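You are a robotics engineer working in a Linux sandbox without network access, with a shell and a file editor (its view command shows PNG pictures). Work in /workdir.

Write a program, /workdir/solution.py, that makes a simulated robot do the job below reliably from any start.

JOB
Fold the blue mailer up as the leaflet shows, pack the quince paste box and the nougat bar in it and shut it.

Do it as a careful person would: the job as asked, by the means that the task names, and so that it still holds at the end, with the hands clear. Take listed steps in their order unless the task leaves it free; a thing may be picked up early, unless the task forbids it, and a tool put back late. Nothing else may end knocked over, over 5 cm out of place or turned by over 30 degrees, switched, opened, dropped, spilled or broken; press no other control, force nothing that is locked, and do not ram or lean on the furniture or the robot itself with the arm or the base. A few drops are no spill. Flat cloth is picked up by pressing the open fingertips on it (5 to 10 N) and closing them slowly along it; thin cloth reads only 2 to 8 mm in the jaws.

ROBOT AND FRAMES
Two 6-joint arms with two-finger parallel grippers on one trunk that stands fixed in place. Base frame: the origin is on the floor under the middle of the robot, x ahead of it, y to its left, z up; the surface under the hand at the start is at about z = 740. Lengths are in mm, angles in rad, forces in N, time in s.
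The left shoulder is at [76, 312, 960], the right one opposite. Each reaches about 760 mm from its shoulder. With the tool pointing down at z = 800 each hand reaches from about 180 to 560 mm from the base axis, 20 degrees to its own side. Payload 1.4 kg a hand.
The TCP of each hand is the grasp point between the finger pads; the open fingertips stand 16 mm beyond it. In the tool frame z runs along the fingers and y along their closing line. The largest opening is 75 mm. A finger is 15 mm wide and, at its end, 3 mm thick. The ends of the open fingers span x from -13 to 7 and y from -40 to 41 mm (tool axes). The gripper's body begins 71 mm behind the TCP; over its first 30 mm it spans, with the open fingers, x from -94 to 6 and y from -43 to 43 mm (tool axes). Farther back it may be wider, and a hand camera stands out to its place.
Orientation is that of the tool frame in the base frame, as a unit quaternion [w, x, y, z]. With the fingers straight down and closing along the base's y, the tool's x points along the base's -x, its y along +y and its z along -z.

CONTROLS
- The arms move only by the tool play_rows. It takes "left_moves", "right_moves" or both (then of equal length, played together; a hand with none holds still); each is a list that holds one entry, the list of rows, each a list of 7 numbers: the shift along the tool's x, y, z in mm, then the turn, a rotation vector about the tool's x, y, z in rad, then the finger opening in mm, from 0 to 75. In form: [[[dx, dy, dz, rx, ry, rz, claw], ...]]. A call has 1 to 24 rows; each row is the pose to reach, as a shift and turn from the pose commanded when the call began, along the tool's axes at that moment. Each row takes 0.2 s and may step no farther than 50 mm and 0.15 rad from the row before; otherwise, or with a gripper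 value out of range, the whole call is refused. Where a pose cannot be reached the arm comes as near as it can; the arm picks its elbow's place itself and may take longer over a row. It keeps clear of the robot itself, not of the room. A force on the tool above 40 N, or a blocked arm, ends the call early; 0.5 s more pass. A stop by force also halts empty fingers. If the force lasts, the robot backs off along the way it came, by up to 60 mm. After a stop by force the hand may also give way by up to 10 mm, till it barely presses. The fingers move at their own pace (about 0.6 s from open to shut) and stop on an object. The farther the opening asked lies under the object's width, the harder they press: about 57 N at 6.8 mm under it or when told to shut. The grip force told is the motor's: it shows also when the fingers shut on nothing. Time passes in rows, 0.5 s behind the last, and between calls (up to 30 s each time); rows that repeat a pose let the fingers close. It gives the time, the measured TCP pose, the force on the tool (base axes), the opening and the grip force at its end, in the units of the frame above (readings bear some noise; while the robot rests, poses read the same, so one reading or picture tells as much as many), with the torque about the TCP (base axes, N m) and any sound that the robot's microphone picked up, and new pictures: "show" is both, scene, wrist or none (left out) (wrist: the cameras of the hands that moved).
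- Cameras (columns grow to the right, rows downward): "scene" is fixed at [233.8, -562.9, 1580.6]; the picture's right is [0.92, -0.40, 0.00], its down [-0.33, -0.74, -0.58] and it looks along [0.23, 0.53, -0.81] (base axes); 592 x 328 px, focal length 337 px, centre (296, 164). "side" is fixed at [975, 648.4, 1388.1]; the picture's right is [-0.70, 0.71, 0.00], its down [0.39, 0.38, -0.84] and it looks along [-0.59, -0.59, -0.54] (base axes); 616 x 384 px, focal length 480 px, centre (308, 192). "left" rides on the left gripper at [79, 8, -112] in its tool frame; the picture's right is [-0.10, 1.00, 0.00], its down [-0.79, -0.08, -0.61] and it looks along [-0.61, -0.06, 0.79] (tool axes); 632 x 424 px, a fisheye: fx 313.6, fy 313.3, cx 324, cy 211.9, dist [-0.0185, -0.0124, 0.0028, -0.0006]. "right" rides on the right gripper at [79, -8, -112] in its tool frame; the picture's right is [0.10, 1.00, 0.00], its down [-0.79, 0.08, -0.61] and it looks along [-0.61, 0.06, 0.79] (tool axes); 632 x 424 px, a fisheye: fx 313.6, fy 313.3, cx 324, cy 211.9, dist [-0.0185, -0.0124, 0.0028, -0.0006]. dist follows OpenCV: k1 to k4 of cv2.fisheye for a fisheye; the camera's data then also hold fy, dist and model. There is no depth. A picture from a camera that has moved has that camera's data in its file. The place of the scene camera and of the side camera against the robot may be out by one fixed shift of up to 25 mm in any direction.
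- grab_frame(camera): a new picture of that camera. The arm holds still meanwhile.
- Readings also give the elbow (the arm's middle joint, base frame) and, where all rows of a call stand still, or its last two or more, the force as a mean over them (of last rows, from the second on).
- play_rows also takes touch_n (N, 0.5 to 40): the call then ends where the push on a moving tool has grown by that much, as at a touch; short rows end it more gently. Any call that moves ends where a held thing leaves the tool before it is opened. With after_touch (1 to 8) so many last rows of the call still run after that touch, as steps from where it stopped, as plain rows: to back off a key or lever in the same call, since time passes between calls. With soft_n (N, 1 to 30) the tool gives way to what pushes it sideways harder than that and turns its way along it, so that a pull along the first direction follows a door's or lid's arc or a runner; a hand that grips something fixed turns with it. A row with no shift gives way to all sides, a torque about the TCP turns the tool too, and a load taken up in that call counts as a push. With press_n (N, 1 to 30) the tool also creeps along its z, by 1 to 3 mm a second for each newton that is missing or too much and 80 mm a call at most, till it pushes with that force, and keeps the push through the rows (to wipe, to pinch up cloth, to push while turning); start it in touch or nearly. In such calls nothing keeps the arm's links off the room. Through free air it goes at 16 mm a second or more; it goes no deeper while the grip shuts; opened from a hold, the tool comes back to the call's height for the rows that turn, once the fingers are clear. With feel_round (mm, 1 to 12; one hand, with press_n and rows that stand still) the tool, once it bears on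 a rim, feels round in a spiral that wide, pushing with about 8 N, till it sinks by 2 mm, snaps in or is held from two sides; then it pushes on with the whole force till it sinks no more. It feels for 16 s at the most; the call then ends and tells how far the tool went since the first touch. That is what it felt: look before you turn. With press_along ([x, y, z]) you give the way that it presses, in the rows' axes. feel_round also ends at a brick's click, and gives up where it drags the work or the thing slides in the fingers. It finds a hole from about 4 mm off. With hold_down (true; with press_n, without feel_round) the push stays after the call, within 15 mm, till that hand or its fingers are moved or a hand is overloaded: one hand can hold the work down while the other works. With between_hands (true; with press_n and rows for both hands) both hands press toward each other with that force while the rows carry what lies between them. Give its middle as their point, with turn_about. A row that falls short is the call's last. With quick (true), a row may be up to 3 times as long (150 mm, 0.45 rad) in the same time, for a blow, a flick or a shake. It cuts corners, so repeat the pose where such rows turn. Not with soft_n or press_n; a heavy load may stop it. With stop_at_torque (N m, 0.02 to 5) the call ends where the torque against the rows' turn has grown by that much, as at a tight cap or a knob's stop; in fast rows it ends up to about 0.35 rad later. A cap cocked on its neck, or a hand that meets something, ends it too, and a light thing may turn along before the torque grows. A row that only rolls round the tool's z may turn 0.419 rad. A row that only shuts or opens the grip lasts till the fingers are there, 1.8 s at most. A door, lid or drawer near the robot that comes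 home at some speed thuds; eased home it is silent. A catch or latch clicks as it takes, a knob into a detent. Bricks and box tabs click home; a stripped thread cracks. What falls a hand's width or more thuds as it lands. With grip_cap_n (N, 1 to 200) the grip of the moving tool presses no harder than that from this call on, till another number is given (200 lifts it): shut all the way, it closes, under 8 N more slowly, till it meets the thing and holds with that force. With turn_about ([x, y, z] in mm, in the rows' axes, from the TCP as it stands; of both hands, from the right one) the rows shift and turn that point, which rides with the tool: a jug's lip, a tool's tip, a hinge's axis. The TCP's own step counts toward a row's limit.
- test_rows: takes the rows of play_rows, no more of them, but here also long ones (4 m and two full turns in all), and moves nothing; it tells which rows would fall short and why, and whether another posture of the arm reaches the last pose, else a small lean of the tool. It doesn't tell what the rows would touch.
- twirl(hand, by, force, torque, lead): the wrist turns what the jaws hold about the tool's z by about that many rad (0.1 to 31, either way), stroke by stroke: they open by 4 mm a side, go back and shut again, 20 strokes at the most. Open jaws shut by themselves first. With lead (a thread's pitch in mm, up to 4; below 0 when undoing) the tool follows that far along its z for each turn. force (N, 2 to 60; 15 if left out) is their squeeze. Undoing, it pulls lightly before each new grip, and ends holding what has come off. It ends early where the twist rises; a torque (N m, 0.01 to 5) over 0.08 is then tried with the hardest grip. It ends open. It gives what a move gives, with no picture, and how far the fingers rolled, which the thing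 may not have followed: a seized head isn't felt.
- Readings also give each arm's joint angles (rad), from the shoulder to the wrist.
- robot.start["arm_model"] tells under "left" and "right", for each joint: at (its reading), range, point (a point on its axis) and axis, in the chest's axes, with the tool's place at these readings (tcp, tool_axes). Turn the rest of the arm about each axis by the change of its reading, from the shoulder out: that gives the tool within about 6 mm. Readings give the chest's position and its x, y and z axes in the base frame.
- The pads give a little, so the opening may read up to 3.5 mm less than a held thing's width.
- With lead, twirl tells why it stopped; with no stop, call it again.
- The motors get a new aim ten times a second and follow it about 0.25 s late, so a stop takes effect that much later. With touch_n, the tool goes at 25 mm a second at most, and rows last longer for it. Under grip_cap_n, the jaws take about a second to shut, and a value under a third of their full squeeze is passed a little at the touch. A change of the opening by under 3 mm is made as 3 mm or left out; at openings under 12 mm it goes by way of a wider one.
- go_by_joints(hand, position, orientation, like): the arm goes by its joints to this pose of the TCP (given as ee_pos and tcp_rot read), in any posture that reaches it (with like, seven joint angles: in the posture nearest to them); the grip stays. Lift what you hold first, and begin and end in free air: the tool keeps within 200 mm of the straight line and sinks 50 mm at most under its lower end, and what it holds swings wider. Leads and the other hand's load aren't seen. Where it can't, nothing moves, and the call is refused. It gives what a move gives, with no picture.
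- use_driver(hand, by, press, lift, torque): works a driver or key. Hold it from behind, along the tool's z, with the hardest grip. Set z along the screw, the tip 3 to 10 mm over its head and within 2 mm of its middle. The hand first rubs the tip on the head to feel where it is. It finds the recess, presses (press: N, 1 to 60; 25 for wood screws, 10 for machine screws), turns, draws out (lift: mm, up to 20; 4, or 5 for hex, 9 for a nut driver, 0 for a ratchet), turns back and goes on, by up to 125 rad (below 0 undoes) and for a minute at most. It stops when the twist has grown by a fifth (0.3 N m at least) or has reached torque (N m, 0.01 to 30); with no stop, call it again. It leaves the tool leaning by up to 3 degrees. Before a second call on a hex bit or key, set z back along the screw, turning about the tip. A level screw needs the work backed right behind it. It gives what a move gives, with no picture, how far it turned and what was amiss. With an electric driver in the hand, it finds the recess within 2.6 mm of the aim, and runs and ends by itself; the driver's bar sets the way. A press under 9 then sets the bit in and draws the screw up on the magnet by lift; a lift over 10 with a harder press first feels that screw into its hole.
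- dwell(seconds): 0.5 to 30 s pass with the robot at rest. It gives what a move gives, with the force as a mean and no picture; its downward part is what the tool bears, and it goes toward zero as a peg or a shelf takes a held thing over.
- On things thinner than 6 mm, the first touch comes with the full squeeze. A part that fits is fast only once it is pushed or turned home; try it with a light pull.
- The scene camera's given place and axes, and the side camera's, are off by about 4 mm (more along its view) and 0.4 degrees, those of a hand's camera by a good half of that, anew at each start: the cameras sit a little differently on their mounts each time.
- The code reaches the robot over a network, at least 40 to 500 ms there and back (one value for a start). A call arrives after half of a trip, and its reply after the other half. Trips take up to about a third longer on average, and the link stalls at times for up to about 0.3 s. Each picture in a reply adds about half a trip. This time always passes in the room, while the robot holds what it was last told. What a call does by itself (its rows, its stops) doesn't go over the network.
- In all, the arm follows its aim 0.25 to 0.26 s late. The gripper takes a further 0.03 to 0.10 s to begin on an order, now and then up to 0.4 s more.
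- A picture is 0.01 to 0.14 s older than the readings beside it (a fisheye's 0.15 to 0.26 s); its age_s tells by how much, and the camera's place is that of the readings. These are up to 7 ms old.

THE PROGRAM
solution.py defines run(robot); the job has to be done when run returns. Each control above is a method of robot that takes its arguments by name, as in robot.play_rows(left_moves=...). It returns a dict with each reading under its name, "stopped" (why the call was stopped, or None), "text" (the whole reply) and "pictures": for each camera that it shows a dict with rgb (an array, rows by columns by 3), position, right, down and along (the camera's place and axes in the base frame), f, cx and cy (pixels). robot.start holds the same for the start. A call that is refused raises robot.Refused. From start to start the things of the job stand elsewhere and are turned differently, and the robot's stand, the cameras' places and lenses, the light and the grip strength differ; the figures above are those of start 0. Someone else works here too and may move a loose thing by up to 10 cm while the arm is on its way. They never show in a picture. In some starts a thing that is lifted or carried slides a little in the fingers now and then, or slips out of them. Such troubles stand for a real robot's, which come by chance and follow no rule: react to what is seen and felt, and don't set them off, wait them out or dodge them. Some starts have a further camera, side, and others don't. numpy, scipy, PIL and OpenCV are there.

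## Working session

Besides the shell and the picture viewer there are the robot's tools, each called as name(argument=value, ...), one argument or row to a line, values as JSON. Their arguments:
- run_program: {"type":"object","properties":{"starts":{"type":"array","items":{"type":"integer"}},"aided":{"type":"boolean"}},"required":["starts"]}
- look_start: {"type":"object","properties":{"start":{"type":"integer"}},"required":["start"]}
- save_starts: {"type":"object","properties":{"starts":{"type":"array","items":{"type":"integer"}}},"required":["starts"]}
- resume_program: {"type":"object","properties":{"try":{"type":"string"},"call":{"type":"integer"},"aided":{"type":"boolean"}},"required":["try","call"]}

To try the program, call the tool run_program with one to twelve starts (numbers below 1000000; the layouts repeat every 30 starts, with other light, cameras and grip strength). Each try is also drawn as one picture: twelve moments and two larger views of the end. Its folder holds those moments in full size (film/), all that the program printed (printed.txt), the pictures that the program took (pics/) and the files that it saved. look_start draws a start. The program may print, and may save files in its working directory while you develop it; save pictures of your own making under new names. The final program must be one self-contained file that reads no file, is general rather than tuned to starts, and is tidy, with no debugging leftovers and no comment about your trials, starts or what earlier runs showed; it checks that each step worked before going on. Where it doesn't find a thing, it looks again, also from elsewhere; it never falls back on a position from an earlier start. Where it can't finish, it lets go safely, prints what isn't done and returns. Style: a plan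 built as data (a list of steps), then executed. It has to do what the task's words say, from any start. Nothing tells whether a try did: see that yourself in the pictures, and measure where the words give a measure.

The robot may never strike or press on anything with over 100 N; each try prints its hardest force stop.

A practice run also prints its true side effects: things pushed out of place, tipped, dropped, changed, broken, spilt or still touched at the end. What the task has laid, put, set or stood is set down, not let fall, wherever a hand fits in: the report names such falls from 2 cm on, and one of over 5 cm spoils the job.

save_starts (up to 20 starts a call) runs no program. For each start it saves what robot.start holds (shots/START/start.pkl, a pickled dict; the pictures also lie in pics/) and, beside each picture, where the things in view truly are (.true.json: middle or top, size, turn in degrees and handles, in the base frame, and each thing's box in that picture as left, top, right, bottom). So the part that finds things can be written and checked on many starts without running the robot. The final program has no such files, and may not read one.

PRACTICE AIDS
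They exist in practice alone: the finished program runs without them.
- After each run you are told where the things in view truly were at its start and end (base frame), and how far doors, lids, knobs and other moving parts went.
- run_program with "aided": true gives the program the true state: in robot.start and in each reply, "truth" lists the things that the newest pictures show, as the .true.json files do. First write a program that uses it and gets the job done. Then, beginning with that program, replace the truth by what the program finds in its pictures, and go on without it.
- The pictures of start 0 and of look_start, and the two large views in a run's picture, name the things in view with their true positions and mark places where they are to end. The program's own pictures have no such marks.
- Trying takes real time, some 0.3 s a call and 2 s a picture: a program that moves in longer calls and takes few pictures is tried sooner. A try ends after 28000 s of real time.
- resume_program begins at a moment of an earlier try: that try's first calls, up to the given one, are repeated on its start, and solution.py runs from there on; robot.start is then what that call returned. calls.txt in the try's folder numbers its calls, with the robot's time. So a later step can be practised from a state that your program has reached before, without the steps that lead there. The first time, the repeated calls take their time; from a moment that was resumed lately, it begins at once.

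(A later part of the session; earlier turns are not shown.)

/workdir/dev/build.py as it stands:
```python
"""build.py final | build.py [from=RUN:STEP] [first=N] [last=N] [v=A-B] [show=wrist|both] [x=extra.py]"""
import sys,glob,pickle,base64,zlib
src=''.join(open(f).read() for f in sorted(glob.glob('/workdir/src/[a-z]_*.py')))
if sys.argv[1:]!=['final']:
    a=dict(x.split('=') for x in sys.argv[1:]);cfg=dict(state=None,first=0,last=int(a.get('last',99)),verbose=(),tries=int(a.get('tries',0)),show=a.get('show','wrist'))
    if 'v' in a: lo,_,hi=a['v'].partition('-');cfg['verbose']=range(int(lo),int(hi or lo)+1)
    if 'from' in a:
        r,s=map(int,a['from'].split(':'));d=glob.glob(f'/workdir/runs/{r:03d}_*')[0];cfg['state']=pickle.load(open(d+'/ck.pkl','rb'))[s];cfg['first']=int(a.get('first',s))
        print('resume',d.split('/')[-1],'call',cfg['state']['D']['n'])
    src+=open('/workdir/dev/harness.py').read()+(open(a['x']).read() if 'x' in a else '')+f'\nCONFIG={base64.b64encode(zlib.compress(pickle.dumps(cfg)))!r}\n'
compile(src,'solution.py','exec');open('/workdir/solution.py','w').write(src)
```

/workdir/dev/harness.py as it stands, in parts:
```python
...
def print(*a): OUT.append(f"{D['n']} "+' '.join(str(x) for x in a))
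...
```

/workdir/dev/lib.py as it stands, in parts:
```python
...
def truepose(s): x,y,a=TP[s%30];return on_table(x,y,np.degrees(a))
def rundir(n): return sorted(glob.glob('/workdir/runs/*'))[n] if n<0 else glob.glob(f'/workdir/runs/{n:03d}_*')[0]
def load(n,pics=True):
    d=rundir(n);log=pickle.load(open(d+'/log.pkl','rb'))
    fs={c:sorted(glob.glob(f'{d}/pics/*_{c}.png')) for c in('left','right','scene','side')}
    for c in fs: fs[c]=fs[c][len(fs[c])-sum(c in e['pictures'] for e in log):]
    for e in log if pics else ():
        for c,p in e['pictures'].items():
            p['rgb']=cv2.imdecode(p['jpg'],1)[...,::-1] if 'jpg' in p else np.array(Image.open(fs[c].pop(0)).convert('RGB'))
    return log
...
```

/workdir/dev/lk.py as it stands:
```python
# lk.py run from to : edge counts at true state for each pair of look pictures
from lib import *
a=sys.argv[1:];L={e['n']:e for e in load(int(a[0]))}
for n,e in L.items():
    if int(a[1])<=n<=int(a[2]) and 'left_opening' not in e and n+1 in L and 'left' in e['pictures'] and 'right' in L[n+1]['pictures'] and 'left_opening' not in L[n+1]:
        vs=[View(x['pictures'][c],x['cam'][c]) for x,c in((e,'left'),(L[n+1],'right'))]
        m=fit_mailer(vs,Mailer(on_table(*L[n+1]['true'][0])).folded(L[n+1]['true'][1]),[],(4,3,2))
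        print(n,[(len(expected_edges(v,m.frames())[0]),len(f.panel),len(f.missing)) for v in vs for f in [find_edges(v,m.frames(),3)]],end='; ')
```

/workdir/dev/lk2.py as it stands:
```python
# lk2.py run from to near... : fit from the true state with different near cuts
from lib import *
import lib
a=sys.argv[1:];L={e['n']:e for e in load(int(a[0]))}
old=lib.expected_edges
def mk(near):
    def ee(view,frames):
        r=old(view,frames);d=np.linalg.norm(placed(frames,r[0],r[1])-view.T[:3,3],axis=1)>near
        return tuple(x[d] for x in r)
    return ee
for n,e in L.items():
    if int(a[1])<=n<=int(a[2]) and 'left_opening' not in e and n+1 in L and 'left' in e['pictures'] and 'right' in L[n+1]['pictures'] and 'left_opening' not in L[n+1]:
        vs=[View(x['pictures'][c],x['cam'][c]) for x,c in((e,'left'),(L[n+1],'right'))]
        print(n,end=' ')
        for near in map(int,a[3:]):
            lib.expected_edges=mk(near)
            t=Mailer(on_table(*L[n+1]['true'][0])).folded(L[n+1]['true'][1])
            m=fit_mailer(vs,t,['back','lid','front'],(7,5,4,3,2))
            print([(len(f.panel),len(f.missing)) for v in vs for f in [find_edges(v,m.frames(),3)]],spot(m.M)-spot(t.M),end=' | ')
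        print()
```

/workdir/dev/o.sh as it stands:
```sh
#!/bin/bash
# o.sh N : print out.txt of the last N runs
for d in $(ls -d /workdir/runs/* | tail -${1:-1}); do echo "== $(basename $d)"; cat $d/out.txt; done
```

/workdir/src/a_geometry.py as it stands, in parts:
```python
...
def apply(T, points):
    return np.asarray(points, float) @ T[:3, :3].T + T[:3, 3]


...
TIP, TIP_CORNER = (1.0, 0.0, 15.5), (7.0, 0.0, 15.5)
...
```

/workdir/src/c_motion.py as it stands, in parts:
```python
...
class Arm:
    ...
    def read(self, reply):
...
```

run_program(
  starts=[12,0,4,7],
  aided=true,
)

```text
start 12: the program ran to its end; ended at 1381 s after 670 calls; force stops 0; side effects: nougat bar was let fall 3 cm into its place; picture: runs/059_start12/film.png
truly, at the start (base frame, mm): blue mailer middle [533.0, -36.0, 741.0], turned 67.0 degrees; quince paste box middle [668.0, 288.0, 749.0], turned 173.0 degrees; blue mailer inside top [529.0, -35.0, 743.0], turned 67.0 degrees; nougat bar middle [401.0, -265.0, 748.0], turned -29.0 degrees; blue mailer left back ear middle [403.0, -113.0, 741.0], turned to 0.0 degrees (shut 90.0, open 0.0); blue mailer left inner wall middle [454.0, -219.0, 741.0], turned to 0.0 degrees (shut 90.0, open 0.0); blue mailer left lid wing middle [324.0, -67.0, 741.0], turned to 0.0 degrees (shut 90.0, open 0.0); blue mailer left wall top middle [468.0, -188.0, 741.0], turned to 0.0 degrees (shut 90.0, open 0.0); blue mailer left outer wall middle [482.0, -156.0, 741.0], turned to -0.0 degrees (shut 90.0, open 0.0); blue mailer back wall middle [450.0, -1.0, 741.0], turned to -0.0 degrees (shut 90.0, open 0.0); blue mailer lid middle [368.0, 34.0, 741.0], turned to -0.0 degrees (shut 90.0, open 0.0); blue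 mailer left front ear middle [567.0, -183.0, 741.0], turned to -0.0 degrees (shut 90.0, open 0.0); blue mailer tuck flap middle [290.0, 68.0, 741.0], turned to -0.0 degrees (shut 90.0, open 0.0); blue mailer front wall middle [616.0, -72.0, 741.0], turned to 0.0 degrees (shut 90.0, open 0.0); blue mailer right lid wing middle [411.0, 136.0, 741.0], turned to 0.0 degrees (shut 90.0, open 0.0); blue mailer right back ear middle [499.0, 110.0, 741.0], turned to 0.0 degrees (shut 90.0, open 0.0)
truly, at the end (base frame, mm): blue mailer middle [408.0, 2.0, 741.0], turned -135.0 degrees; quince paste box middle [417.0, 9.0, 752.0], turned 45.0 degrees; blue mailer inside top [411.0, -1.0, 743.0], turned -135.0 degrees; nougat bar middle [288.0, -334.0, 748.0], turned 5.0 degrees; blue mailer right lid wing middle [374.0, -120.0, 863.0], turned to -4.7 degrees (shut 90.0, open 0.0); blue mailer tuck flap middle [452.0, -42.0, 947.0], turned to -0.2 degrees (shut 90.0, open 0.0); blue mailer right wall top middle [341.0, -65.0, 805.0], turned to 80.7 degrees (shut 90.0, open 0.0); blue mailer lid middle [451.0, -41.0, 862.0], turned to -0.8 degrees (shut 90.0, open 0.0); blue mailer right back ear middle [364.0, -89.0, 772.0], turned to 89.5 degrees (shut 90.0, open 0.0); blue mailer right outer wall middle [338.0, -68.0, 773.0], turned to 89.6 degrees (shut 90.0, open 0.0); blue mailer right inner wall middle [343.0, -63.0, 775.0], turned to 98.5 degrees (shut 90.0, open 0.0); blue mailer left wall top middle [476.0, 69.0, 805.0], turned to 81.5 degrees (shut 90.0, open 0.0); blue mailer left front ear middle [453.0, 92.0, 771.0], turned to 89.5 degrees (shut 90.0, open 0.0); blue mailer front wall middle [367.0, 43.0, 773.0], turned to 90.8 degrees (shut 90.0, open 0.0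); blue mailer right front ear middle [318.0, -43.0, 771.0], turned to 89.5 degrees (shut 90.0, open 0.0); blue mailer left lid wing middle [529.0, 37.0, 863.0], turned to 1.3 degrees (shut 90.0, open 0.0)
truly, parts that move: blue mailer left back ear turns from 90 (shut) to 0 (open) degrees: 0 at the start, -1.3 to 158.5 on the way, 89.5 at the end; blue mailer left inner wall turns from 90 (shut) to 0 (open) degrees: 0 at the start, 0 to 108.8 on the way, 97.8 at the end; blue mailer left lid wing turns from 90 (shut) to 0 (open) degrees: 0 at the start, 0 to 4.9 on the way, 1.3 at the end; blue mailer left wall top turns from 90 (shut) to 0 (open) degrees: 0 at the start, 0 to 96.8 on the way, 81.5 at the end; blue mailer left outer wall turns from 90 (shut) to 0 (open) degrees: -0 at the start, -0 to 90.5 on the way, 89.6 at the end; blue mailer back wall turns from 90 (shut) to 0 (open) degrees: -0 at the start, -0 to 141.8 on the way, 89.7 at the end; blue mailer lid turns from 90 (shut) to 0 (open) degrees: -0 at the start, -2.6 to 14.8 on the way, -0.8 at the end; blue mailer left front ear turns from 90 (shut) to 0 (open) degrees: -0 at the start, -30.7 to 156.6 on the way, 89.5 at the end

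start 0: the program ran to its end; ended at 1545 s after 757 calls; force stops 0; side effects: pk box front is still touched; picture: runs/059_start0/film.png
truly, at the start (base frame, mm): blue mailer middle [450.0, 55.0, 741.0], turned -170.0 degrees; quince paste box middle [434.0, 243.0, 749.0], turned -12.0 degrees; blue mailer inside top [451.0, 51.0, 743.0], turned -170.0 degrees; nougat bar middle [367.0, -322.0, 748.0], turned 44.0 degrees; blue mailer right back ear middle [347.0, -54.0, 741.0], turned to 0.0 degrees (shut 90.0, open 0.0); blue mailer right inner wall middle [254.0, 20.0, 741.0], turned to 0.0 degrees (shut 90.0, open 0.0); blue mailer right wall top middle [288.0, 26.0, 741.0], turned to 0.0 degrees (shut 90.0, open 0.0); blue mailer right lid wing middle [373.0, -142.0, 741.0], turned to 0.0 degrees (shut 90.0, open 0.0); blue mailer right outer wall middle [322.0, 32.0, 741.0], turned to -0.0 degrees (shut 90.0, open 0.0); blue mailer right front ear middle [315.0, 121.0, 741.0], turned to -0.0 degrees (shut 90.0, open 0.0); blue mailer back wall middle [466.0, -34.0, 741.0], turned to -0.0 degrees (shut 90.0, open 0.0); blue mailer lid middle [482.0, -122.0, 741.0], turned to -0.0 degrees (shut 90.0, open 0.0); blue mailer tuck flap middle [497.0, -206.0, 741.0], turned to -0.0 degrees (shut 90.0, open 0.0); blue mailer front wall middle [434.0, 144.0, 741.0], turned to 0.0 degrees (shut 90.0, open 0.0); blue mailer left lid wing middle [590.0, -103.0, 741.0], turned to 0.0 degrees (shut 90.0, open 0.0); blue mailer left back ear middle [585.0, -12.0, 741.0], turned to 0.0 degrees (shut 90.0, open 0.0)
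truly, at the end (base frame, mm): blue mailer middle [394.0, 1.0, 741.0], turned -90.0 degrees; quince paste box middle [397.0, 11.0, 752.0], turned -90.0 degrees; blue mailer inside top [398.0, 1.0, 743.0], turned -90.0 degrees; nougat bar middle [399.0, -6.0, 770.0], turned 89.0 degrees; blue mailer left front ear middle [360.0, 96.0, 772.0], turned to 89.5 degrees (shut 90.0, open 0.0); blue mailer front wall middle [334.0, 1.0, 773.0], turned to 89.0 degrees (shut 90.0, open 0.0); blue mailer left inner wall middle [393.0, 93.0, 775.0], turned to 98.0 degrees (shut 90.0, open 0.0); blue mailer left wall top middle [393.0, 97.0, 805.0], turned to 81.2 degrees (shut 90.0, open 0.0); blue mailer left outer wall middle [393.0, 100.0, 773.0], turned to 89.6 degrees (shut 90.0, open 0.0); blue mailer left back ear middle [427.0, 97.0, 772.0], turned to 89.5 degrees (shut 90.0, open 0.0); blue mailer left lid wing middle [432.0, 89.0, 863.0], turned to 89.1 degrees (shut 90.0, open 0.0); blue mailer back wall middle [453.0, 2.0, 773.0], turned to 89.3 degrees (shut 90.0, open 0.0); blue mailer lid middle [455.0, 2.0, 862.0], turned to -1.1 degrees (shut 90.0, open 0.0); blue mailer right front ear middle [361.0, -94.0, 772.0], turned to 89.5 degrees (shut 90.0, open 0.0); blue mailer right inner wall middle [394.0, -90.0, 775.0], turned to 98.4 degrees (shut 90.0, open 0.0); blue mailer right wall top middle [394.0, -94.0, 805.0], turned to 80.8 degrees (shut 90.0, open 0.0)
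truly, parts that move: blue mailer right back ear turns from 90 (shut) to 0 (open) degrees: 0 at the start, -12.5 to 153 on the way, 89.5 at the end; blue mailer right inner wall turns from 90 (shut) to 0 (open) degrees: 0 at the start, 0 to 107.9 on the way, 98.4 at the end; blue mailer right wall top turns from 90 (shut) to 0 (open) degrees: 0 at the start, 0 to 99.7 on the way, 80.8 at the end; blue mailer right lid wing turns from 90 (shut) to 0 (open) degrees: 0 at the start, -24.5 to 153.9 on the way, 92.1 at the end; blue mailer right outer wall turns from 90 (shut) to 0 (open) degrees: -0 at the start, -0 to 90.4 on the way, 89.6 at the end; blue mailer right front ear turns from 90 (shut) to 0 (open) degrees: -0 at the start, -29.9 to 156.4 on the way, 89.5 at the end; blue mailer back wall turns from 90 (shut) to 0 (open) degrees: -0 at the start, -0 to 142 on the way, 89.3 at the end; blue mailer lid turns from 90 (shut) to 0 (open) degrees: -0 at the start, -6.7 to 13.7 on the way, -1.1 at the end

start 4: the program ran to its end; ended at 936 s after 472 calls; force stops 0; side effects: pk box front is still touched; picture: runs/059_start4/film.png
truly, at the start (base frame, mm): blue mailer middle [436.0, 46.0, 741.0], turned -62.0 degrees; quince paste box middle [482.0, 404.0, 749.0], turned 97.0 degrees; blue mailer inside top [440.0, 48.0, 743.0], turned -62.0 degrees; nougat bar middle [464.0, -362.0, 748.0], turned 47.0 degrees; blue mailer left outer wall middle [374.0, 161.0, 741.0], turned to -0.0 degrees (shut 90.0, open 0.0); blue mailer left wall top middle [358.0, 191.0, 741.0], turned to 0.0 degrees (shut 90.0, open 0.0); blue mailer left inner wall middle [342.0, 221.0, 741.0], turned to 0.0 degrees (shut 90.0, open 0.0); blue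 mailer left front ear middle [300.0, 110.0, 741.0], turned to -0.0 degrees (shut 90.0, open 0.0); blue mailer left back ear middle [457.0, 195.0, 741.0], turned to 0.0 degrees (shut 90.0, open 0.0); blue mailer right front ear middle [416.0, -103.0, 741.0], turned to -0.0 degrees (shut 90.0, open 0.0); blue mailer front wall middle [357.0, 3.0, 741.0], turned to 0.0 degrees (shut 90.0, open 0.0); blue mailer back wall middle [516.0, 89.0, 741.0], turned to -0.0 degrees (shut 90.0, open 0.0); blue mailer right outer wall middle [498.0, -68.0, 741.0], turned to -0.0 degrees (shut 90.0, open 0.0); blue mailer left lid wing middle [542.0, 229.0, 741.0], turned to 0.0 degrees (shut 90.0, open 0.0); blue mailer right wall top middle [515.0, -99.0, 741.0], turned to 0.0 degrees (shut 90.0, open 0.0); blue mailer right inner wall middle [531.0, -129.0, 741.0], turned to 0.0 degrees (shut 90.0, open 0.0)
truly, at the end (base frame, mm): blue mailer middle [401.0, -8.0, 741.0], turned -92.0 degrees; quince paste box middle [388.0, 428.0, 749.0], turned 88.0 degrees; blue mailer inside top [405.0, -8.0, 743.0], turned -92.0 degrees; nougat bar middle [365.0, -452.0, 748.0], turned 59.0 degrees; blue mailer right front ear middle [365.0, -99.0, 772.0], turned to 95.3 degrees (shut 90.0, open 0.0); blue mailer front wall middle [342.0, -6.0, 773.0], turned to 89.3 degrees (shut 90.0, open 0.0); blue mailer right outer wall middle [397.0, -138.0, 742.0], turned to 0.2 degrees (shut 90.0, open 0.0); blue mailer right back ear middle [455.0, -104.0, 781.0], turned to 90.8 degrees (shut 90.0, open 0.0); blue mailer right wall top middle [396.0, -173.0, 742.0], turned to 0.1 degrees (shut 90.0, open 0.0); blue mailer back wall middle [480.0, -11.0, 767.0], turned to 52.5 degrees (shut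 90.0, open 0.0); blue mailer right inner wall middle [395.0, -207.0, 742.0], turned to 0.0 degrees (shut 90.0, open 0.0); blue mailer left front ear middle [339.0, 114.0, 772.0], turned to -14.5 degrees (shut 90.0, open 0.0); blue mailer left back ear middle [463.0, 96.0, 780.0], turned to 65.9 degrees (shut 90.0, open 0.0); blue mailer left outer wall middle [406.0, 122.0, 741.0], turned to -0.0 degrees (shut 90.0, open 0.0); blue mailer lid middle [534.0, -12.0, 837.0], turned to -0.3 degrees (shut 90.0, open 0.0); blue mailer right lid wing middle [534.0, -123.0, 835.0], turned to -9.6 degrees (shut 90.0, open 0.0)
truly, parts that move: blue mailer left outer wall turns from 90 (shut) to 0 (open) degrees: -0 at the start, -0 to 4.4 on the way, -0 at the end; blue mailer left wall top turns from 90 (shut) to 0 (open) degrees: 0 at the start, 0 to 1.2 on the way, 0.6 at the end; blue mailer left inner wall turns from 90 (shut) to 0 (open) degrees: 0 at the start, 0 to 1 on the way, 0.6 at the end; blue mailer left front ear turns from 90 (shut) to 0 (open) degrees: -0 at the start, -29.9 to -0 on the way, -14.5 at the end; blue mailer left back ear turns from 90 (shut) to 0 (open) degrees: 0 at the start, -1.3 to 125.5 on the way, 65.9 at the end; blue mailer right front ear turns from 90 (shut) to 0 (open) degrees: -0 at the start, -29.9 to 161.3 on the way, 95.3 at the end; blue mailer front wall turns from 90 (shut) to 0 (open) degrees: 0 at the start, 0 to 148.8 on the way, 89.3 at the end; blue mailer back wall turns from 90 (shut) to 0 (open) degrees: -0 at the start, -0 to 141.3 on the way, 52.5 at the end

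start 7: the program ran to its end; ended at 883 s after 445 calls; force stops 0; side effects: pk box front is still touched; picture: runs/059_start7/film.png
truly, at the start (base frame, mm): blue mailer middle [460.0, 19.0, 741.0], turned -123.0 degrees; quince paste box middle [420.0, 352.0, 749.0], turned 16.0 degrees; blue mailer inside top [463.0, 17.0, 743.0], turned -123.0 degrees; nougat bar middle [326.0, -270.0, 748.0], turned -24.0 degrees; blue mailer right inner wall middle [352.0, -149.0, 741.0], turned to 0.0 degrees (shut 90.0, open 0.0); blue mailer right wall top middle [371.0, -120.0, 741.0], turned to 0.0 degrees (shut 90.0, open 0.0); blue mailer right outer wall middle [390.0, -91.0, 741.0], turned to -0.0 degrees (shut 90.0, open 0.0); blue mailer right front ear middle [319.0, -35.0, 741.0], turned to -0.0 degrees (shut 90.0, open 0.0); blue mailer right back ear middle [469.0, -131.0, 741.0], turned to 0.0 degrees (shut 90.0, open 0.0); blue mailer front wall middle [384.0, 68.0, 741.0], turned to 0.0 degrees (shut 90.0, open 0.0); blue mailer left front ear middle [451.0, 169.0, 741.0], turned to -0.0 degrees (shut 90.0, open 0.0); blue mailer back wall middle [536.0, -30.0, 741.0], turned to -0.0 degrees (shut 90.0, open 0.0); blue mailer right lid wing middle [552.0, -172.0, 741.0], turned to 0.0 degrees (shut 90.0, open 0.0); blue mailer left outer wall middle [531.0, 128.0, 741.0], turned to -0.0 degrees (shut 90.0, open 0.0); blue mailer left wall top middle [550.0, 157.0, 741.0], turned to 0.0 degrees (shut 90.0, open 0.0); blue mailer lid middle [611.0, -79.0, 741.0], turned to -0.0 degrees (shut 90.0, open 0.0)
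truly, at the end (base frame, mm): blue mailer middle [416.0, 2.0, 741.0], turned -90.0 degrees; quince paste box middle [397.0, 444.0, 749.0], turned 1.0 degrees; blue mailer inside top [420.0, 2.0, 743.0], turned -90.0 degrees; nougat bar middle [393.0, -440.0, 748.0], turned -30.0 degrees; blue mailer right front ear middle [382.0, -92.0, 772.0], turned to 90.9 degrees (shut 90.0, open 0.0); blue mailer front wall middle [356.0, 3.0, 773.0], turned to 88.3 degrees (shut 90.0, open 0.0); blue mailer right outer wall middle [416.0, -128.0, 742.0], turned to 0.0 degrees (shut 90.0, open 0.0); blue mailer right back ear middle [470.0, -94.0, 781.0], turned to 87.8 degrees (shut 90.0, open 0.0); blue mailer right wall top middle [416.0, -163.0, 742.0], turned to 0.0 degrees (shut 90.0, open 0.0); blue mailer back wall middle [493.0, 2.0, 768.0], turned to 55.5 degrees (shut 90.0, open 0.0); blue mailer right inner wall middle [416.0, -197.0, 742.0], turned to -0.0 degrees (shut 90.0, open 0.0); blue mailer left front ear middle [351.0, 123.0, 771.0], turned to -13.3 degrees (shut 90.0, open 0.0); blue mailer left back ear middle [472.0, 106.0, 780.0], turned to 70.2 degrees (shut 90.0, open 0.0); blue mailer lid middle [544.0, 2.0, 841.0], turned to -0.4 degrees (shut 90.0, open 0.0); blue mailer right lid wing middle [546.0, -108.0, 839.0], turned to -7.3 degrees (shut 90.0, open 0.0); blue mailer left outer wall middle [417.0, 132.0, 742.0], turned to 0.0 degrees (shut 90.0, open 0.0)
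truly, parts that move: blue mailer right inner wall turns from 90 (shut) to 0 (open) degrees: 0 at the start, 0 to 0 on the way, -0 at the end; blue mailer right wall top turns from 90 (shut) to 0 (open) degrees: 0 at the start, 0 to 0 on the way, 0 at the end; blue mailer right outer wall turns from 90 (shut) to 0 (open) degrees: -0 at the start, -0 to 2.4 on the way, 0 at the end; blue mailer right front ear turns from 90 (shut) to 0 (open) degrees: -0 at the start, -27.8 to 159.9 on the way, 90.9 at the end; blue mailer right back ear turns from 90 (shut) to 0 (open) degrees: 0 at the start, -12.4 to 152.6 on the way, 87.8 at the end; blue mailer front wall turns from 90 (shut) to 0 (open) degrees: 0 at the start, 0 to 148.2 on the way, 88.3 at the end; blue mailer left front ear turns from 90 (shut) to 0 (open) degrees: -0 at the start, -27.8 to -0 on the way, -13.3 at the end; blue mailer back wall turns from 90 (shut) to 0 (open) degrees: -0 at the start, -0 to 141.9 on the way, 55.5 at the end
```

```bash
cd /workdir/dev; ./o.sh 4 | cut -c1-170
```

```text
== 059_start0
56 [0] calibrate   misfit 2.2 4.1 err (11.5,1.0,0.0)
77 [1] find_items   
95 [2] set_aside   
101    nougat err (4,3,-2)
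111    nougat err (4,4,0)
113 [3] set_aside   
181 [4] lay_out   
250 [5] calibrate   misfit 2.5 5.0 err (1.5,-0.5,-0.1)
297 [6] pry_front  F38 
307   ROOM 3 right (24,87,29,85,29,-32) (399,-1,767)
309   ROOM 3 right (24,87,29,85,29,-32) (399,-1,767)
318 [7] fold_front  rfe-15 F89 lfe-15 
352    look err (-0.0,0.5,0.3) rW6/16 L0/13 B91/81 | rW16 L13 B81
367 [8] fold_back  rW-3 L1 B83 
401 [9] fold_ear  rbe90 B67 
426    look err (-0.2,1.8,-0.1) F80/87 | rfe92 F87
426 [10] fold_ear   
462 [11] fold_ear  lbe92 
484    look err (0.4,-1.9,0.1) lfe0/94 | lfe94
487    look err (0.4,-1.8,0.1) lfe0/94 | 
506 [12] fold_ear   
531   ! heard click, click
538    look err (-0.1,-1.2,0.1) F80/90 | F90 lfe90 B88 lO90 lT80 lI99 lbe90
538 [13] fold_side   
551    look err (-1.0,0.9,-0.1) F83/90 | 
554    look err (-0.9,1.1,-0.3) F83/90 | 
571   ! heard click, click
578    look err (-0.2,0.8,-0.2) F82/90 | rfe90 rO90 rT81 rI99
578 [14] fold_side   
594    look err (-0.9,-2.9,0.4) | 
628 [15] pack  L-2 
673 [16] pack   
705    look err (-0.4,-0.9,0.2) F82/90 | lW89
705 [17] fold_wing   
721    look err (-1.0,2.3,-0.0) F83/89 | 
739    look err (-1.3,2.0,0.1) F82/89 | rW85
742    look err (-1.3,1.9,0.1) F82/89 | 
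757    look err (0.2,1.9,-0.1) rW30/92 F81/89 | rW92
757 [18] fold_wing FAILED  
757 t=1545 real=2245
== 059_start12
54 [0] calibrate   misfit 1.8 3.4 err (4.8,3.3,0.4)
75    nougat err (5,-4,-1)
75 [1] find_items   
93 [2] set_aside   
99    nougat err (5,1,-1)
109    nougat err (8,0,0)
111 [3] set_aside   
153 [4] lay_out   
222 [5] calibrate   misfit 2.1 4.6 err (0.8,0.1,0.1)
269 [6] pry_front  F38 
279   ROOM 2 right (25,87,30,86,30,-34) (390,-2,767)
281   ROOM 2 right (25,87,30,86,30,-34) (390,-2,767)
290 [7] fold_front  lfe-15 F89 rfe-15 
324    look err (1.7,0.1,-0.1) rW7/18 L0/14 B90/79 | rW18 L14 B79
339 [8] fold_back  rW-4 L1 B83 
373 [9] fold_ear  rbe90 B66 
376    look err (-0.2,2.8,-0.2) | 
379    look err (-0.1,2.7,-0.2) | 
398    look err (1.5,2.5,-0.3) rfe87/94 | rfe94
398 [10] fold_ear   
434 [11] fold_ear  lbe93 
437    look err (-0.3,-2.5,0.2) | 
456 [12] fold_ear  lfe92 
482   ! heard click, click
489 [13] fold_side  lI99 lT81 lbe90 lO90 lfe90 B88 
502    look err (0.2,1.9,-0.3) F83/90 | 
505    look err (0.4,2.8,0.1) F82/90 | 
522   ! heard click, click
529    look err (1.3,2.2,-0.2) F82/90 | rI99 rT80 rO90 rfe90
529 [14] fold_side   
545    look err (0.2,-2.7,0.5) | 
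579 [15] pack  L-1 
591    look err (1.4,3.0,-0.1) | B90
602    nougat err (5,0,0)
605    nougat err (7,-2,0)
612   ! stopped in row 16 (right hand) the held thing left the tool; the comman
615 pack the nougat bar: the nougat bar slipped out of the fingers
648    nougat err (6,1,1)
651    nougat err (9,1,1)
658   ! stopped in row 14 (right hand) the held thing left the tool; the comman
661 pack the nougat bar: the nougat bar slipped out of the fingers
670 [16] pack FAILED  
670 t=1380 real=1844
== 059_start4
53 [0] calibrate   misfit 2.0 9.1 err (6.5,10.9,1.7)
74    nougat err (2,-6,2)
74 [1] find_items   
91    quince err (4,-2,0)
94 [2] set_aside   
115 [3] set_aside   
144 [4] lay_out   
213 [5] calibrate   misfit 2.7 9.1 err (0.1,-0.6,-0.3)
284 [6] pry_front  F38 
305 [7] fold_front  lfe-15 rfe-15 F89 
339    look err (1.0,-0.3,-0.1) B91/82 L0/11 rW2/11 | B82 L11 rW11
354 [8] fold_back  L1 rW-9 
388 [9] fold_ear  B65 rbe91 
413    look err (-0.7,1.3,-0.2) F81/90 | rfe95
413 [10] fold_ear   
452    look err (-0.5,-2.8,-0.0) | lbe67 B62
455    look err (-0.2,-2.6,-0.1) | 
472 [11] fold_ear FAILED B52 
472 t=935 real=1260
== 059_start7
52 [0] calibrate   misfit 1.9 2.9 err (-10.8,-2.9,-0.3)
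73 [1] find_items   
91 [2] set_aside   
97    nougat err (8,-3,0)
100    nougat err (8,-3,0)
110    nougat err (7,1,0)
112 [3] set_aside   
141 [4] lay_out   
210 [5] calibrate   misfit 2.1 4.8 err (0.8,0.9,0.1)
257 [6] pry_front  F36 
278 [7] fold_front  lfe-13 F88 rfe-13 
312    look err (0.5,-0.3,0.0) rW5/12 B92/83 L0/11 | rW12 B83 L11
327 [8] fold_back  rW-7 L1 
361    look err (0.6,2.9,-0.0) | rbe88 B66
361 [9] fold_ear   
386    look err (-0.5,1.8,-0.2) F81/90 | rfe91
386 [10] fold_ear   
425    look err (-1.1,-2.6,0.2) | B61 lbe68
428    look err (-1.0,-2.6,0.2) | 
445    look err (-0.5,-2.5,0.0) | B56
445 [11] fold_ear FAILED  
445 t=882 real=1168
```

```bash
cd /workdir/dev; cat tr.py; cat sh.py; ls ../runs | tail -5
```

```text
# tr.py run from to panel... : true angles and model clearances per call
from dry import *
a=sys.argv[1:];last=None
for e in load(int(a[0]),False):
    if int(a[1])<=e['n']<=int(a[2]) and 't' in e and 'left_opening' in e:
        m=Mailer(on_table(*e['true'][0])).folded(e['true'][1])
        s=' '.join([f"{k}{e['true'][1][LONG[k]]:.1f}" for k in a[3:]]+[f'{h[0]}:{k}/{v[1]}{v[0]:.0f}' for h in HANDS for k,v in clearances(points(h,e['T'][h],e[h+'_opening']),m,7).items()])
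        if s!=last: print(e['n'],round(e['t']),s)
        last=s
# sh.py run cols scale [cam[:from-to,..]]... [crop=l,t,r,b] [o=belief|true]
from lib import *
a=sys.argv[1:];L={e['n']:e for e in load(int(a[0]))};ims=[];crop=None;ov=None
for sp in a[3:]:
    if sp.startswith('crop='): crop=list(map(int,sp[5:].split(','))) if sp[5:] else None;continue
    if sp.startswith('o='): ov=sp[2:];continue
    cs,_,r=sp.partition(':');idx=[]
    for part in (r or '0-9999').split(','):
        lo,_,hi=part.partition('-');idx+=[i for i in L if int(lo)<=i<=int(hi or lo)]
    for i in idx:
        for c,p in L[i]['pictures'].items():
            if c==cs or (cs=='w' and c in HANDS):
                e=L[i];v=View(p,e['cam'].get(c,camera_pose(p)))
                m=None if not ov else Mailer(*e['belief'][1:]) if ov[0]=='b' else Mailer(on_table(*e['true'][0])).folded(e['true'][1])
                im=overlay(v,m)
                if crop: im=im[crop[1]:crop[3],crop[0]:crop[2]]
                k=float(a[2]);im=cv2.resize(im,None,fx=k,fy=k,interpolation=cv2.INTER_CUBIC if k>1 else cv2.INTER_AREA)
                cv2.putText(im,f'{i}{c[:2]}',(2,14),0,.5,(255,0,0),2);ims.append(im)
tile(ims,int(a[1]));print(len(ims))
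058_start12
059_start0
059_start12
059_start4
059_start7
```

```bash
cd /workdir/dev && python3 - <<'E'
import re
s=open('lib.py').read()
s=re.sub(r"def rundir\(n\):.*\n","def rundir(n):\n    r,_,st=str(n).partition('.');return glob.glob(f'/workdir/runs/{int(r):03d}_start{st or \"*\"}')[0]\n",s);open('lib.py','w').write(s)
for f in('sh.py','tr.py','lk2.py','lk.py'):
    s=open(f).read().replace('load(int(a[0])','load(a[0]');open(f,'w').write(s)
s=open('build.py').read()
s=s.replace("r,s=map(int,a['from'].split(':'));d=glob.glob(f'/workdir/runs/{r:03d}_*')[0];","r,s=a['from'].split(':');s=int(s);r,_,st=r.partition('.');d=glob.glob(f'/workdir/runs/{int(r):03d}_start{st or \"*\"}')[0];");open('build.py','w').write(s)
E
python3 tr.py 59.4 354 452 B L rbe lbe | cut -c1-150 | grep -v "^[0-9]* [0-9]* B[0-9.]* L[-0-9.]* rbe[-0-9.]* lbe[-0-9.]*$" | sed 's/l:finger\/front-*[0-9]*//; s/r:finger\/front-*[0-9]* *$//' | awk 'NR%1==0' | head -70
```

```text
362 733 B81.8 L1.2 rbe-1.3 lbe-1.3 l:F/tip-31
363 736 B80.4 L0.9 rbe-1.3 lbe-1.3 l:F/tip-31
369 745 B80.4 L1.0 rbe-1.3 lbe-1.3 l:F/tip-31
370 748 B80.4 L1.0 rbe-1.3 lbe-1.3 l:F/tip-31 r:rbe/fin4
371 749 B80.4 L1.0 rbe9.4 lbe-1.3 l:F/tip-31 r:rbe/tip2 r:rO/tip6
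372 751 B80.4 L1.0 rbe38.0 lbe-1.3 l:F/tip-31 r:rbe/tip0
373 752 B80.4 L1.0 rbe54.5 lbe-1.3 l:F/tip-31 r:rbe/tip-8
374 754 B80.2 L1.2 rbe72.7 lbe-1.3 l:F/tip-31 r:rbe/tip-14
375 755 B80.2 L1.2 rbe92.7 lbe-1.3 l:F/tip-31 r:rbe/tip-11
376 756 B79.6 L1.2 rbe114.1 lbe-1.3 l:F/tip-31 r:rbe/tip-8
377 757 B74.6 L0.9 rbe138.0 lbe-1.3 l:F/tip-31 r:rbe/tip-13
378 758 B71.0 L0.9 rbe154.7 lbe-1.3 l:F/tip-31 r:rbe/tip-12
379 759 B71.0 L0.9 rbe154.4 lbe-1.3 l:F/tip-31 r:rbe/tip0
380 765 B71.0 L0.9 rbe154.4 lbe-1.3 l:F/tip-31 r:rbe/tip-10
381 768 B65.0 L0.7 rbe90.9 lbe-1.3 l:F/tip-31
389 785 B65.5 L0.5 rbe90.9 lbe-1.3 l:F/tip-31
396 795 B65.5 L0.5 rbe90.9 lbe-1.3 l:F/tip-30
397 797 B65.5 L0.5 rbe90.9 lbe-1.3 l:F/tip-30 r:rfe/tip-16
398 798 B65.5 L0.5 rbe90.9 lbe-1.3 l:F/tip-30 r:rfe/tip-13
399 799 B65.5 L0.5 rbe90.9 lbe-1.3 l:F/tip-30 r:rfe/tip-7
400 801 B65.5 L0.2 rbe90.9 lbe-1.3 l:F/tip-31 r:rfe/tip-25
401 802 B65.5 L0.2 rbe90.9 lbe-1.3 l:F/tip-31 r:rfe/tip-24
402 803 B65.5 L0.2 rbe90.9 lbe-1.3 l:F/tip-30 r:rfe/tip-24
403 804 B65.5 L0.2 rbe90.9 lbe-1.3 l:F/tip-30 r:F/fin6 r:rfe/tip-15
404 805 B65.5 L0.2 rbe90.9 lbe-1.3 l:F/tip-30 r:rfe/fin-9
405 811 B65.5 L0.2 rbe90.8 lbe-1.3 l:F/tip-30 r:rfe/tip-11
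406 813 B65.5 L0.2 rbe90.8 lbe-1.3 l:F/tip-30 r:rfe/fin-1
407 815 B65.5 L0.2 rbe90.8 lbe-1.3 l:F/tip-30 r:rfe/tip-17
408 817 B65.5 L0.2 rbe90.8 lbe-1.3 l:F/tip-30
410 822 B65.5 L0.5 rbe90.8 lbe-1.3 l:F/tip-30
414 827 B65.5 L0.5 rbe90.8 lbe-1.3 l:F/tip-31
426 848 B65.5 L0.5 rbe90.8 lbe-1.3 r:F/tip-29
427 849 B65.5 L0.5 rbe90.8 lbe-1.3 r:F/tip-28
428 851 B65.5 L0.5 rbe90.8 lbe-1.3 r:F/tip-27
430 855 B65.5 L0.2 rbe90.8 lbe-1.3 r:F/tip-27
431 857 B65.7 L0.6 rbe90.8 lbe2.0 l:lbe/fin-4 r:F/tip-27
432 859 B73.2 L0.5 rbe90.8 lbe10.8 l:lbe/tip1 l:lO/tip6 r:F/tip-27
433 860 B74.4 L0.6 rbe90.8 lbe35.3 l:lbe/tip-6 r:F/tip-27
434 861 B74.5 L0.5 rbe90.8 lbe53.0 l:lbe/tip-8 r:F/tip-27
435 863 B72.0 L0.5 rbe90.8 lbe72.0 l:lbe/tip-5 r:F/tip-27
436 864 B65.5 L0.2 rbe90.8 lbe84.7 l:lbe/tip-4 r:F/tip-27
437 865 B55.7 L0.3 rbe90.8 lbe92.0 l:lbe/tip-3 r:F/tip-27
438 866 B54.8 L0.4 rbe90.8 lbe112.0 l:lbe/fin-5 r:F/tip-27
439 867 B47.7 L0.1 rbe90.8 lbe123.9 l:lbe/fin-3 r:F/tip-27
440 868 B47.7 L0.1 rbe90.8 lbe125.2 l:lbe/tip-2 r:F/tip-27
441 874 B47.7 L0.1 rbe90.8 lbe125.5 l:lbe/tip-2 r:F/tip-27
442 877 B46.4 L-0.2 rbe90.8 lbe63.6 l:lbe/tip-2 r:F/tip-27
443 878 B53.9 L0.0 rbe90.8 lbe66.8 l:lbe/tip-3 r:F/tip-27
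444 881 B60.8 L-0.2 rbe90.8 lbe66.8 r:F/tip-27
446 887 B60.8 L-0.1 rbe90.8 lbe66.8 r:F/tip-27
450 894 B61.8 L-0.1 rbe90.8 lbe66.8 r:F/tip-29
```

```bash
cd /workdir/dev && cat > q.py <<'E'
from lib import *
for r,lo,hi in(('59.12',99,110),('59.12',603,616),('59.12',652,662),('59.0',648,672)):
  for e in load(r,False):
    if lo<=e['n']<=hi and 'right_opening' in e:
        t=e['items'].get('nougat bar');print(r,e['n'],round(e['t']),e['right_opening'],e['right_finger_force'],apply(e['T']['right'],TIP),t['centre'],t['yaw'],t['tilt'],(e['stopped'] or '')[:150])
E
python3 q.py; grep -n "" ../runs/059_start12/calls.txt | sed -n '610,613p' | cut -c1-400; python3 sh.py 59.12 3 0.7 right:602,605,648,651 left:614,660
```

```text
59.12 100 207 74.9 0.1 [ 407.6 -261.4  768.5] [401.0, -265.0, 748.0] -29.0 0 
59.12 101 208 74.9 0.0 [ 410.7 -263.4  769.7] [401.0, -265.0, 748.0] -29.0 0 
59.12 102 209 74.9 0.1 [ 408.4 -260.9  769.5] [401.0, -265.0, 748.0] -29.0 0 
59.12 103 211 74.9 0.0 [ 408.1 -261.3  744.3] [401.0, -265.0, 748.0] -29.0 0 
59.12 104 216 40.3 7.3 [ 411.3 -256.1  743.5] [404.0, -261.0, 749.0] -29.0 0 
59.12 105 217 40.3 6.9 [ 410.9 -258.1  753.9] [402.0, -262.0, 758.0] -29.0 1 
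59.12 106 221 40.3 6.8 [ 384.4 -446.1  767.2] [375.0, -450.0, 772.0] -30.0 2 
59.12 107 225 74.9 0.1 [ 387.9 -449.8  814.1] [373.0, -449.0, 748.0] -30.0 0 
59.12 108 227 74.9 0.1 [ 385.3 -449.7  813.9] [373.0, -449.0, 748.0] -30.0 0 
59.12 110 233 0.0 45.7 [ 349.2 -258.  1003.4] [373.0, -449.0, 748.0] -30.0 0 
59.12 603 1263 74.9 0.1 [ 377.2 -441.3  790.1] [373.0, -449.0, 748.0] -30.0 0 
59.12 604 1264 74.9 0.1 [ 378.  -441.3  790.6] [373.0, -449.0, 748.0] -30.0 0 
59.12 606 1267 74.9 0.0 [ 387.2 -447.   768.6] [373.0, -449.0, 748.0] -30.0 0 
59.12 607 1268 74.9 0.0 [ 389.1 -450.6  770.5] [373.0, -449.0, 748.0] -30.0 0 
59.12 608 1269 74.9 0.1 [ 389.2 -446.3  770.7] [373.0, -449.0, 748.0] -30.0 0 
59.12 609 1271 74.9 0.0 [ 386.2 -446.6  741.2] [373.0, -449.0, 748.0] -30.0 0 
59.12 610 1275 40.0 6.7 [ 388.4 -445.6  741.4] [374.0, -448.0, 749.0] -30.0 0 
59.12 611 1277 40.0 6.5 [ 390.  -447.2  753.3] [376.0, -449.0, 760.0] -30.0 0 
59.12 612 1281 23.8 0.0 [ 274.6 -292.8  773.4] [315.0, -378.0, 748.0] -4.0 0 stopped in row 16 (right hand): the held thing left the tool; the commanded pose is now the measured one
59.12 613 1285 0.0 0.1 [ 226.6 -134.3  776.1] [315.0, -378.0, 748.0] -4.0 0 
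59.12 614 1286 0.0 0.0 [ 227.4 -134.7  776.3] [315.0, -378.0, 748.0] -4.0 0 
59.12 616 1288 0.0 0.2 [ 227.4 -134.7  776.3] [315.0, -378.0, 748.0] -4.0 0 
59.12 652 1348 74.9 0.0 [ 330.3 -373.2  768.9] [315.0, -378.0, 748.0] -4.0 0 
59.12 653 1349 74.9 0.1 [ 330.8 -376.   769.9] [315.0, -378.0, 748.0] -4.0 0 
59.12 654 1350 74.9 0.0 [ 332.8 -374.8  772.2] [315.0, -378.0, 748.0] -4.0 0 
59.12 655 1352 74.9 0.0 [ 324.  -373.8  741.2] [315.0, -378.0, 748.0] -4.0 0 
59.12 656 1357 40.0 11.9 [ 325.4 -373.9  741.6] [315.0, -377.0, 749.0] -4.0 0 
59.12 657 1359 40.0 12.0 [ 330.4 -375.   755.2] [319.0, -378.0, 762.0] -4.0 1 
59.12 658 1362 27.4 0.2 [ 276.4 -297.3  772.3] [288.0, -334.0, 748.0] 5.0 0 stopped in row 14 (right hand): the held thing left the tool; the commanded pose is now the measured one
59.12 659 1366 0.0 45.2 [ 227.1 -136.3  776.6] [288.0, -334.0, 748.0] 5.0 0 
59.12 660 1368 0.0 44.5 [ 227.5 -137.   776.9] [288.0, -334.0, 748.0] 5.0 0 
59.12 662 1369 0.0 45.3 [ 227.5 -137.   776.9] [288.0, -334.0, 748.0] 5.0 0 
59.0 649 1311 74.8 0.1 [ 368.  -450.9  839.6] [369.0, -445.0, 748.0] 30.0 0 
59.0 650 1312 74.8 0.0 [ 368.9 -449.2  840. ] [369.0, -445.0, 748.0] 30.0 0 
59.0 652 1315 74.8 0.0 [ 372.4 -445.7  789.6] [369.0, -445.0, 748.0] 30.0 0 
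59.0 653 1316 74.8 0.1 [ 371.9 -447.1  790.1] [369.0, -445.0, 748.0] 30.0 0 
59.0 655 1318 74.8 0.2 [ 376.1 -440.3  767.1] [369.0, -445.0, 748.0] 30.0 0 
59.0 656 1319 74.8 0.0 [ 376.9 -444.6  768.2] [369.0, -445.0, 748.0] 30.0 0 
59.0 657 1320 74.8 0.1 [ 380.  -443.5  769.9] [369.0, -445.0, 748.0] 30.0 0 
59.0 658 1322 74.8 0.0 [ 374.6 -442.6  740.5] [369.0, -445.0, 748.0] 30.0 0 
59.0 659 1327 40.0 6.8 [ 375.9 -442.5  741. ] [367.0, -442.0, 749.0] 30.0 0 
59.0 660 1328 40.0 6.6 [ 378.3 -443.8  753.4] [369.0, -443.0, 761.0] 30.0 0 
59.0 661 1333 40.0 6.3 [ 236.6 -140.1  776.4] [227.0, -139.0, 783.0] 45.0 1 
59.0 662 1334 40.0 6.2 [ 237.  -140.5  776.4] [227.0, -139.0, 783.0] 45.0 1 
59.0 664 1339 40.0 6.7 [416.3  -9.4 820.3] [406.0, -5.0, 828.0] 46.0 0 
59.0 665 1340 40.0 6.9 [414.8  -8.1 820.8] [406.0, -5.0, 829.0] 46.0 0 
59.0 667 1344 40.0 6.2 [414.5  -8.  761.7] [406.0, -5.0, 771.0] 46.0 0 
59.0 668 1347 49.0 0.1 [419.5  -5.2 830.5] [406.0, -5.0, 770.0] 46.0 0 
59.0 669 1348 49.0 0.1 [416.5  -5.8 829.8] [406.0, -5.0, 770.0] 46.0 0 
59.0 671 1350 49.0 0.2 [301.9 -69.1 855.4] [406.0, -5.0, 770.0] 46.0 0 
59.0 672 1354 0.0 39.6 [ 348.  -261.8 1003.5] [406.0, -5.0, 770.0] 46.0 0 
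610:610 1275.4 s play_rows
611:611 1276.8 s play_rows
612:612 1281.1 s play_rows
613:613 1284.7 s play_rows
4
```

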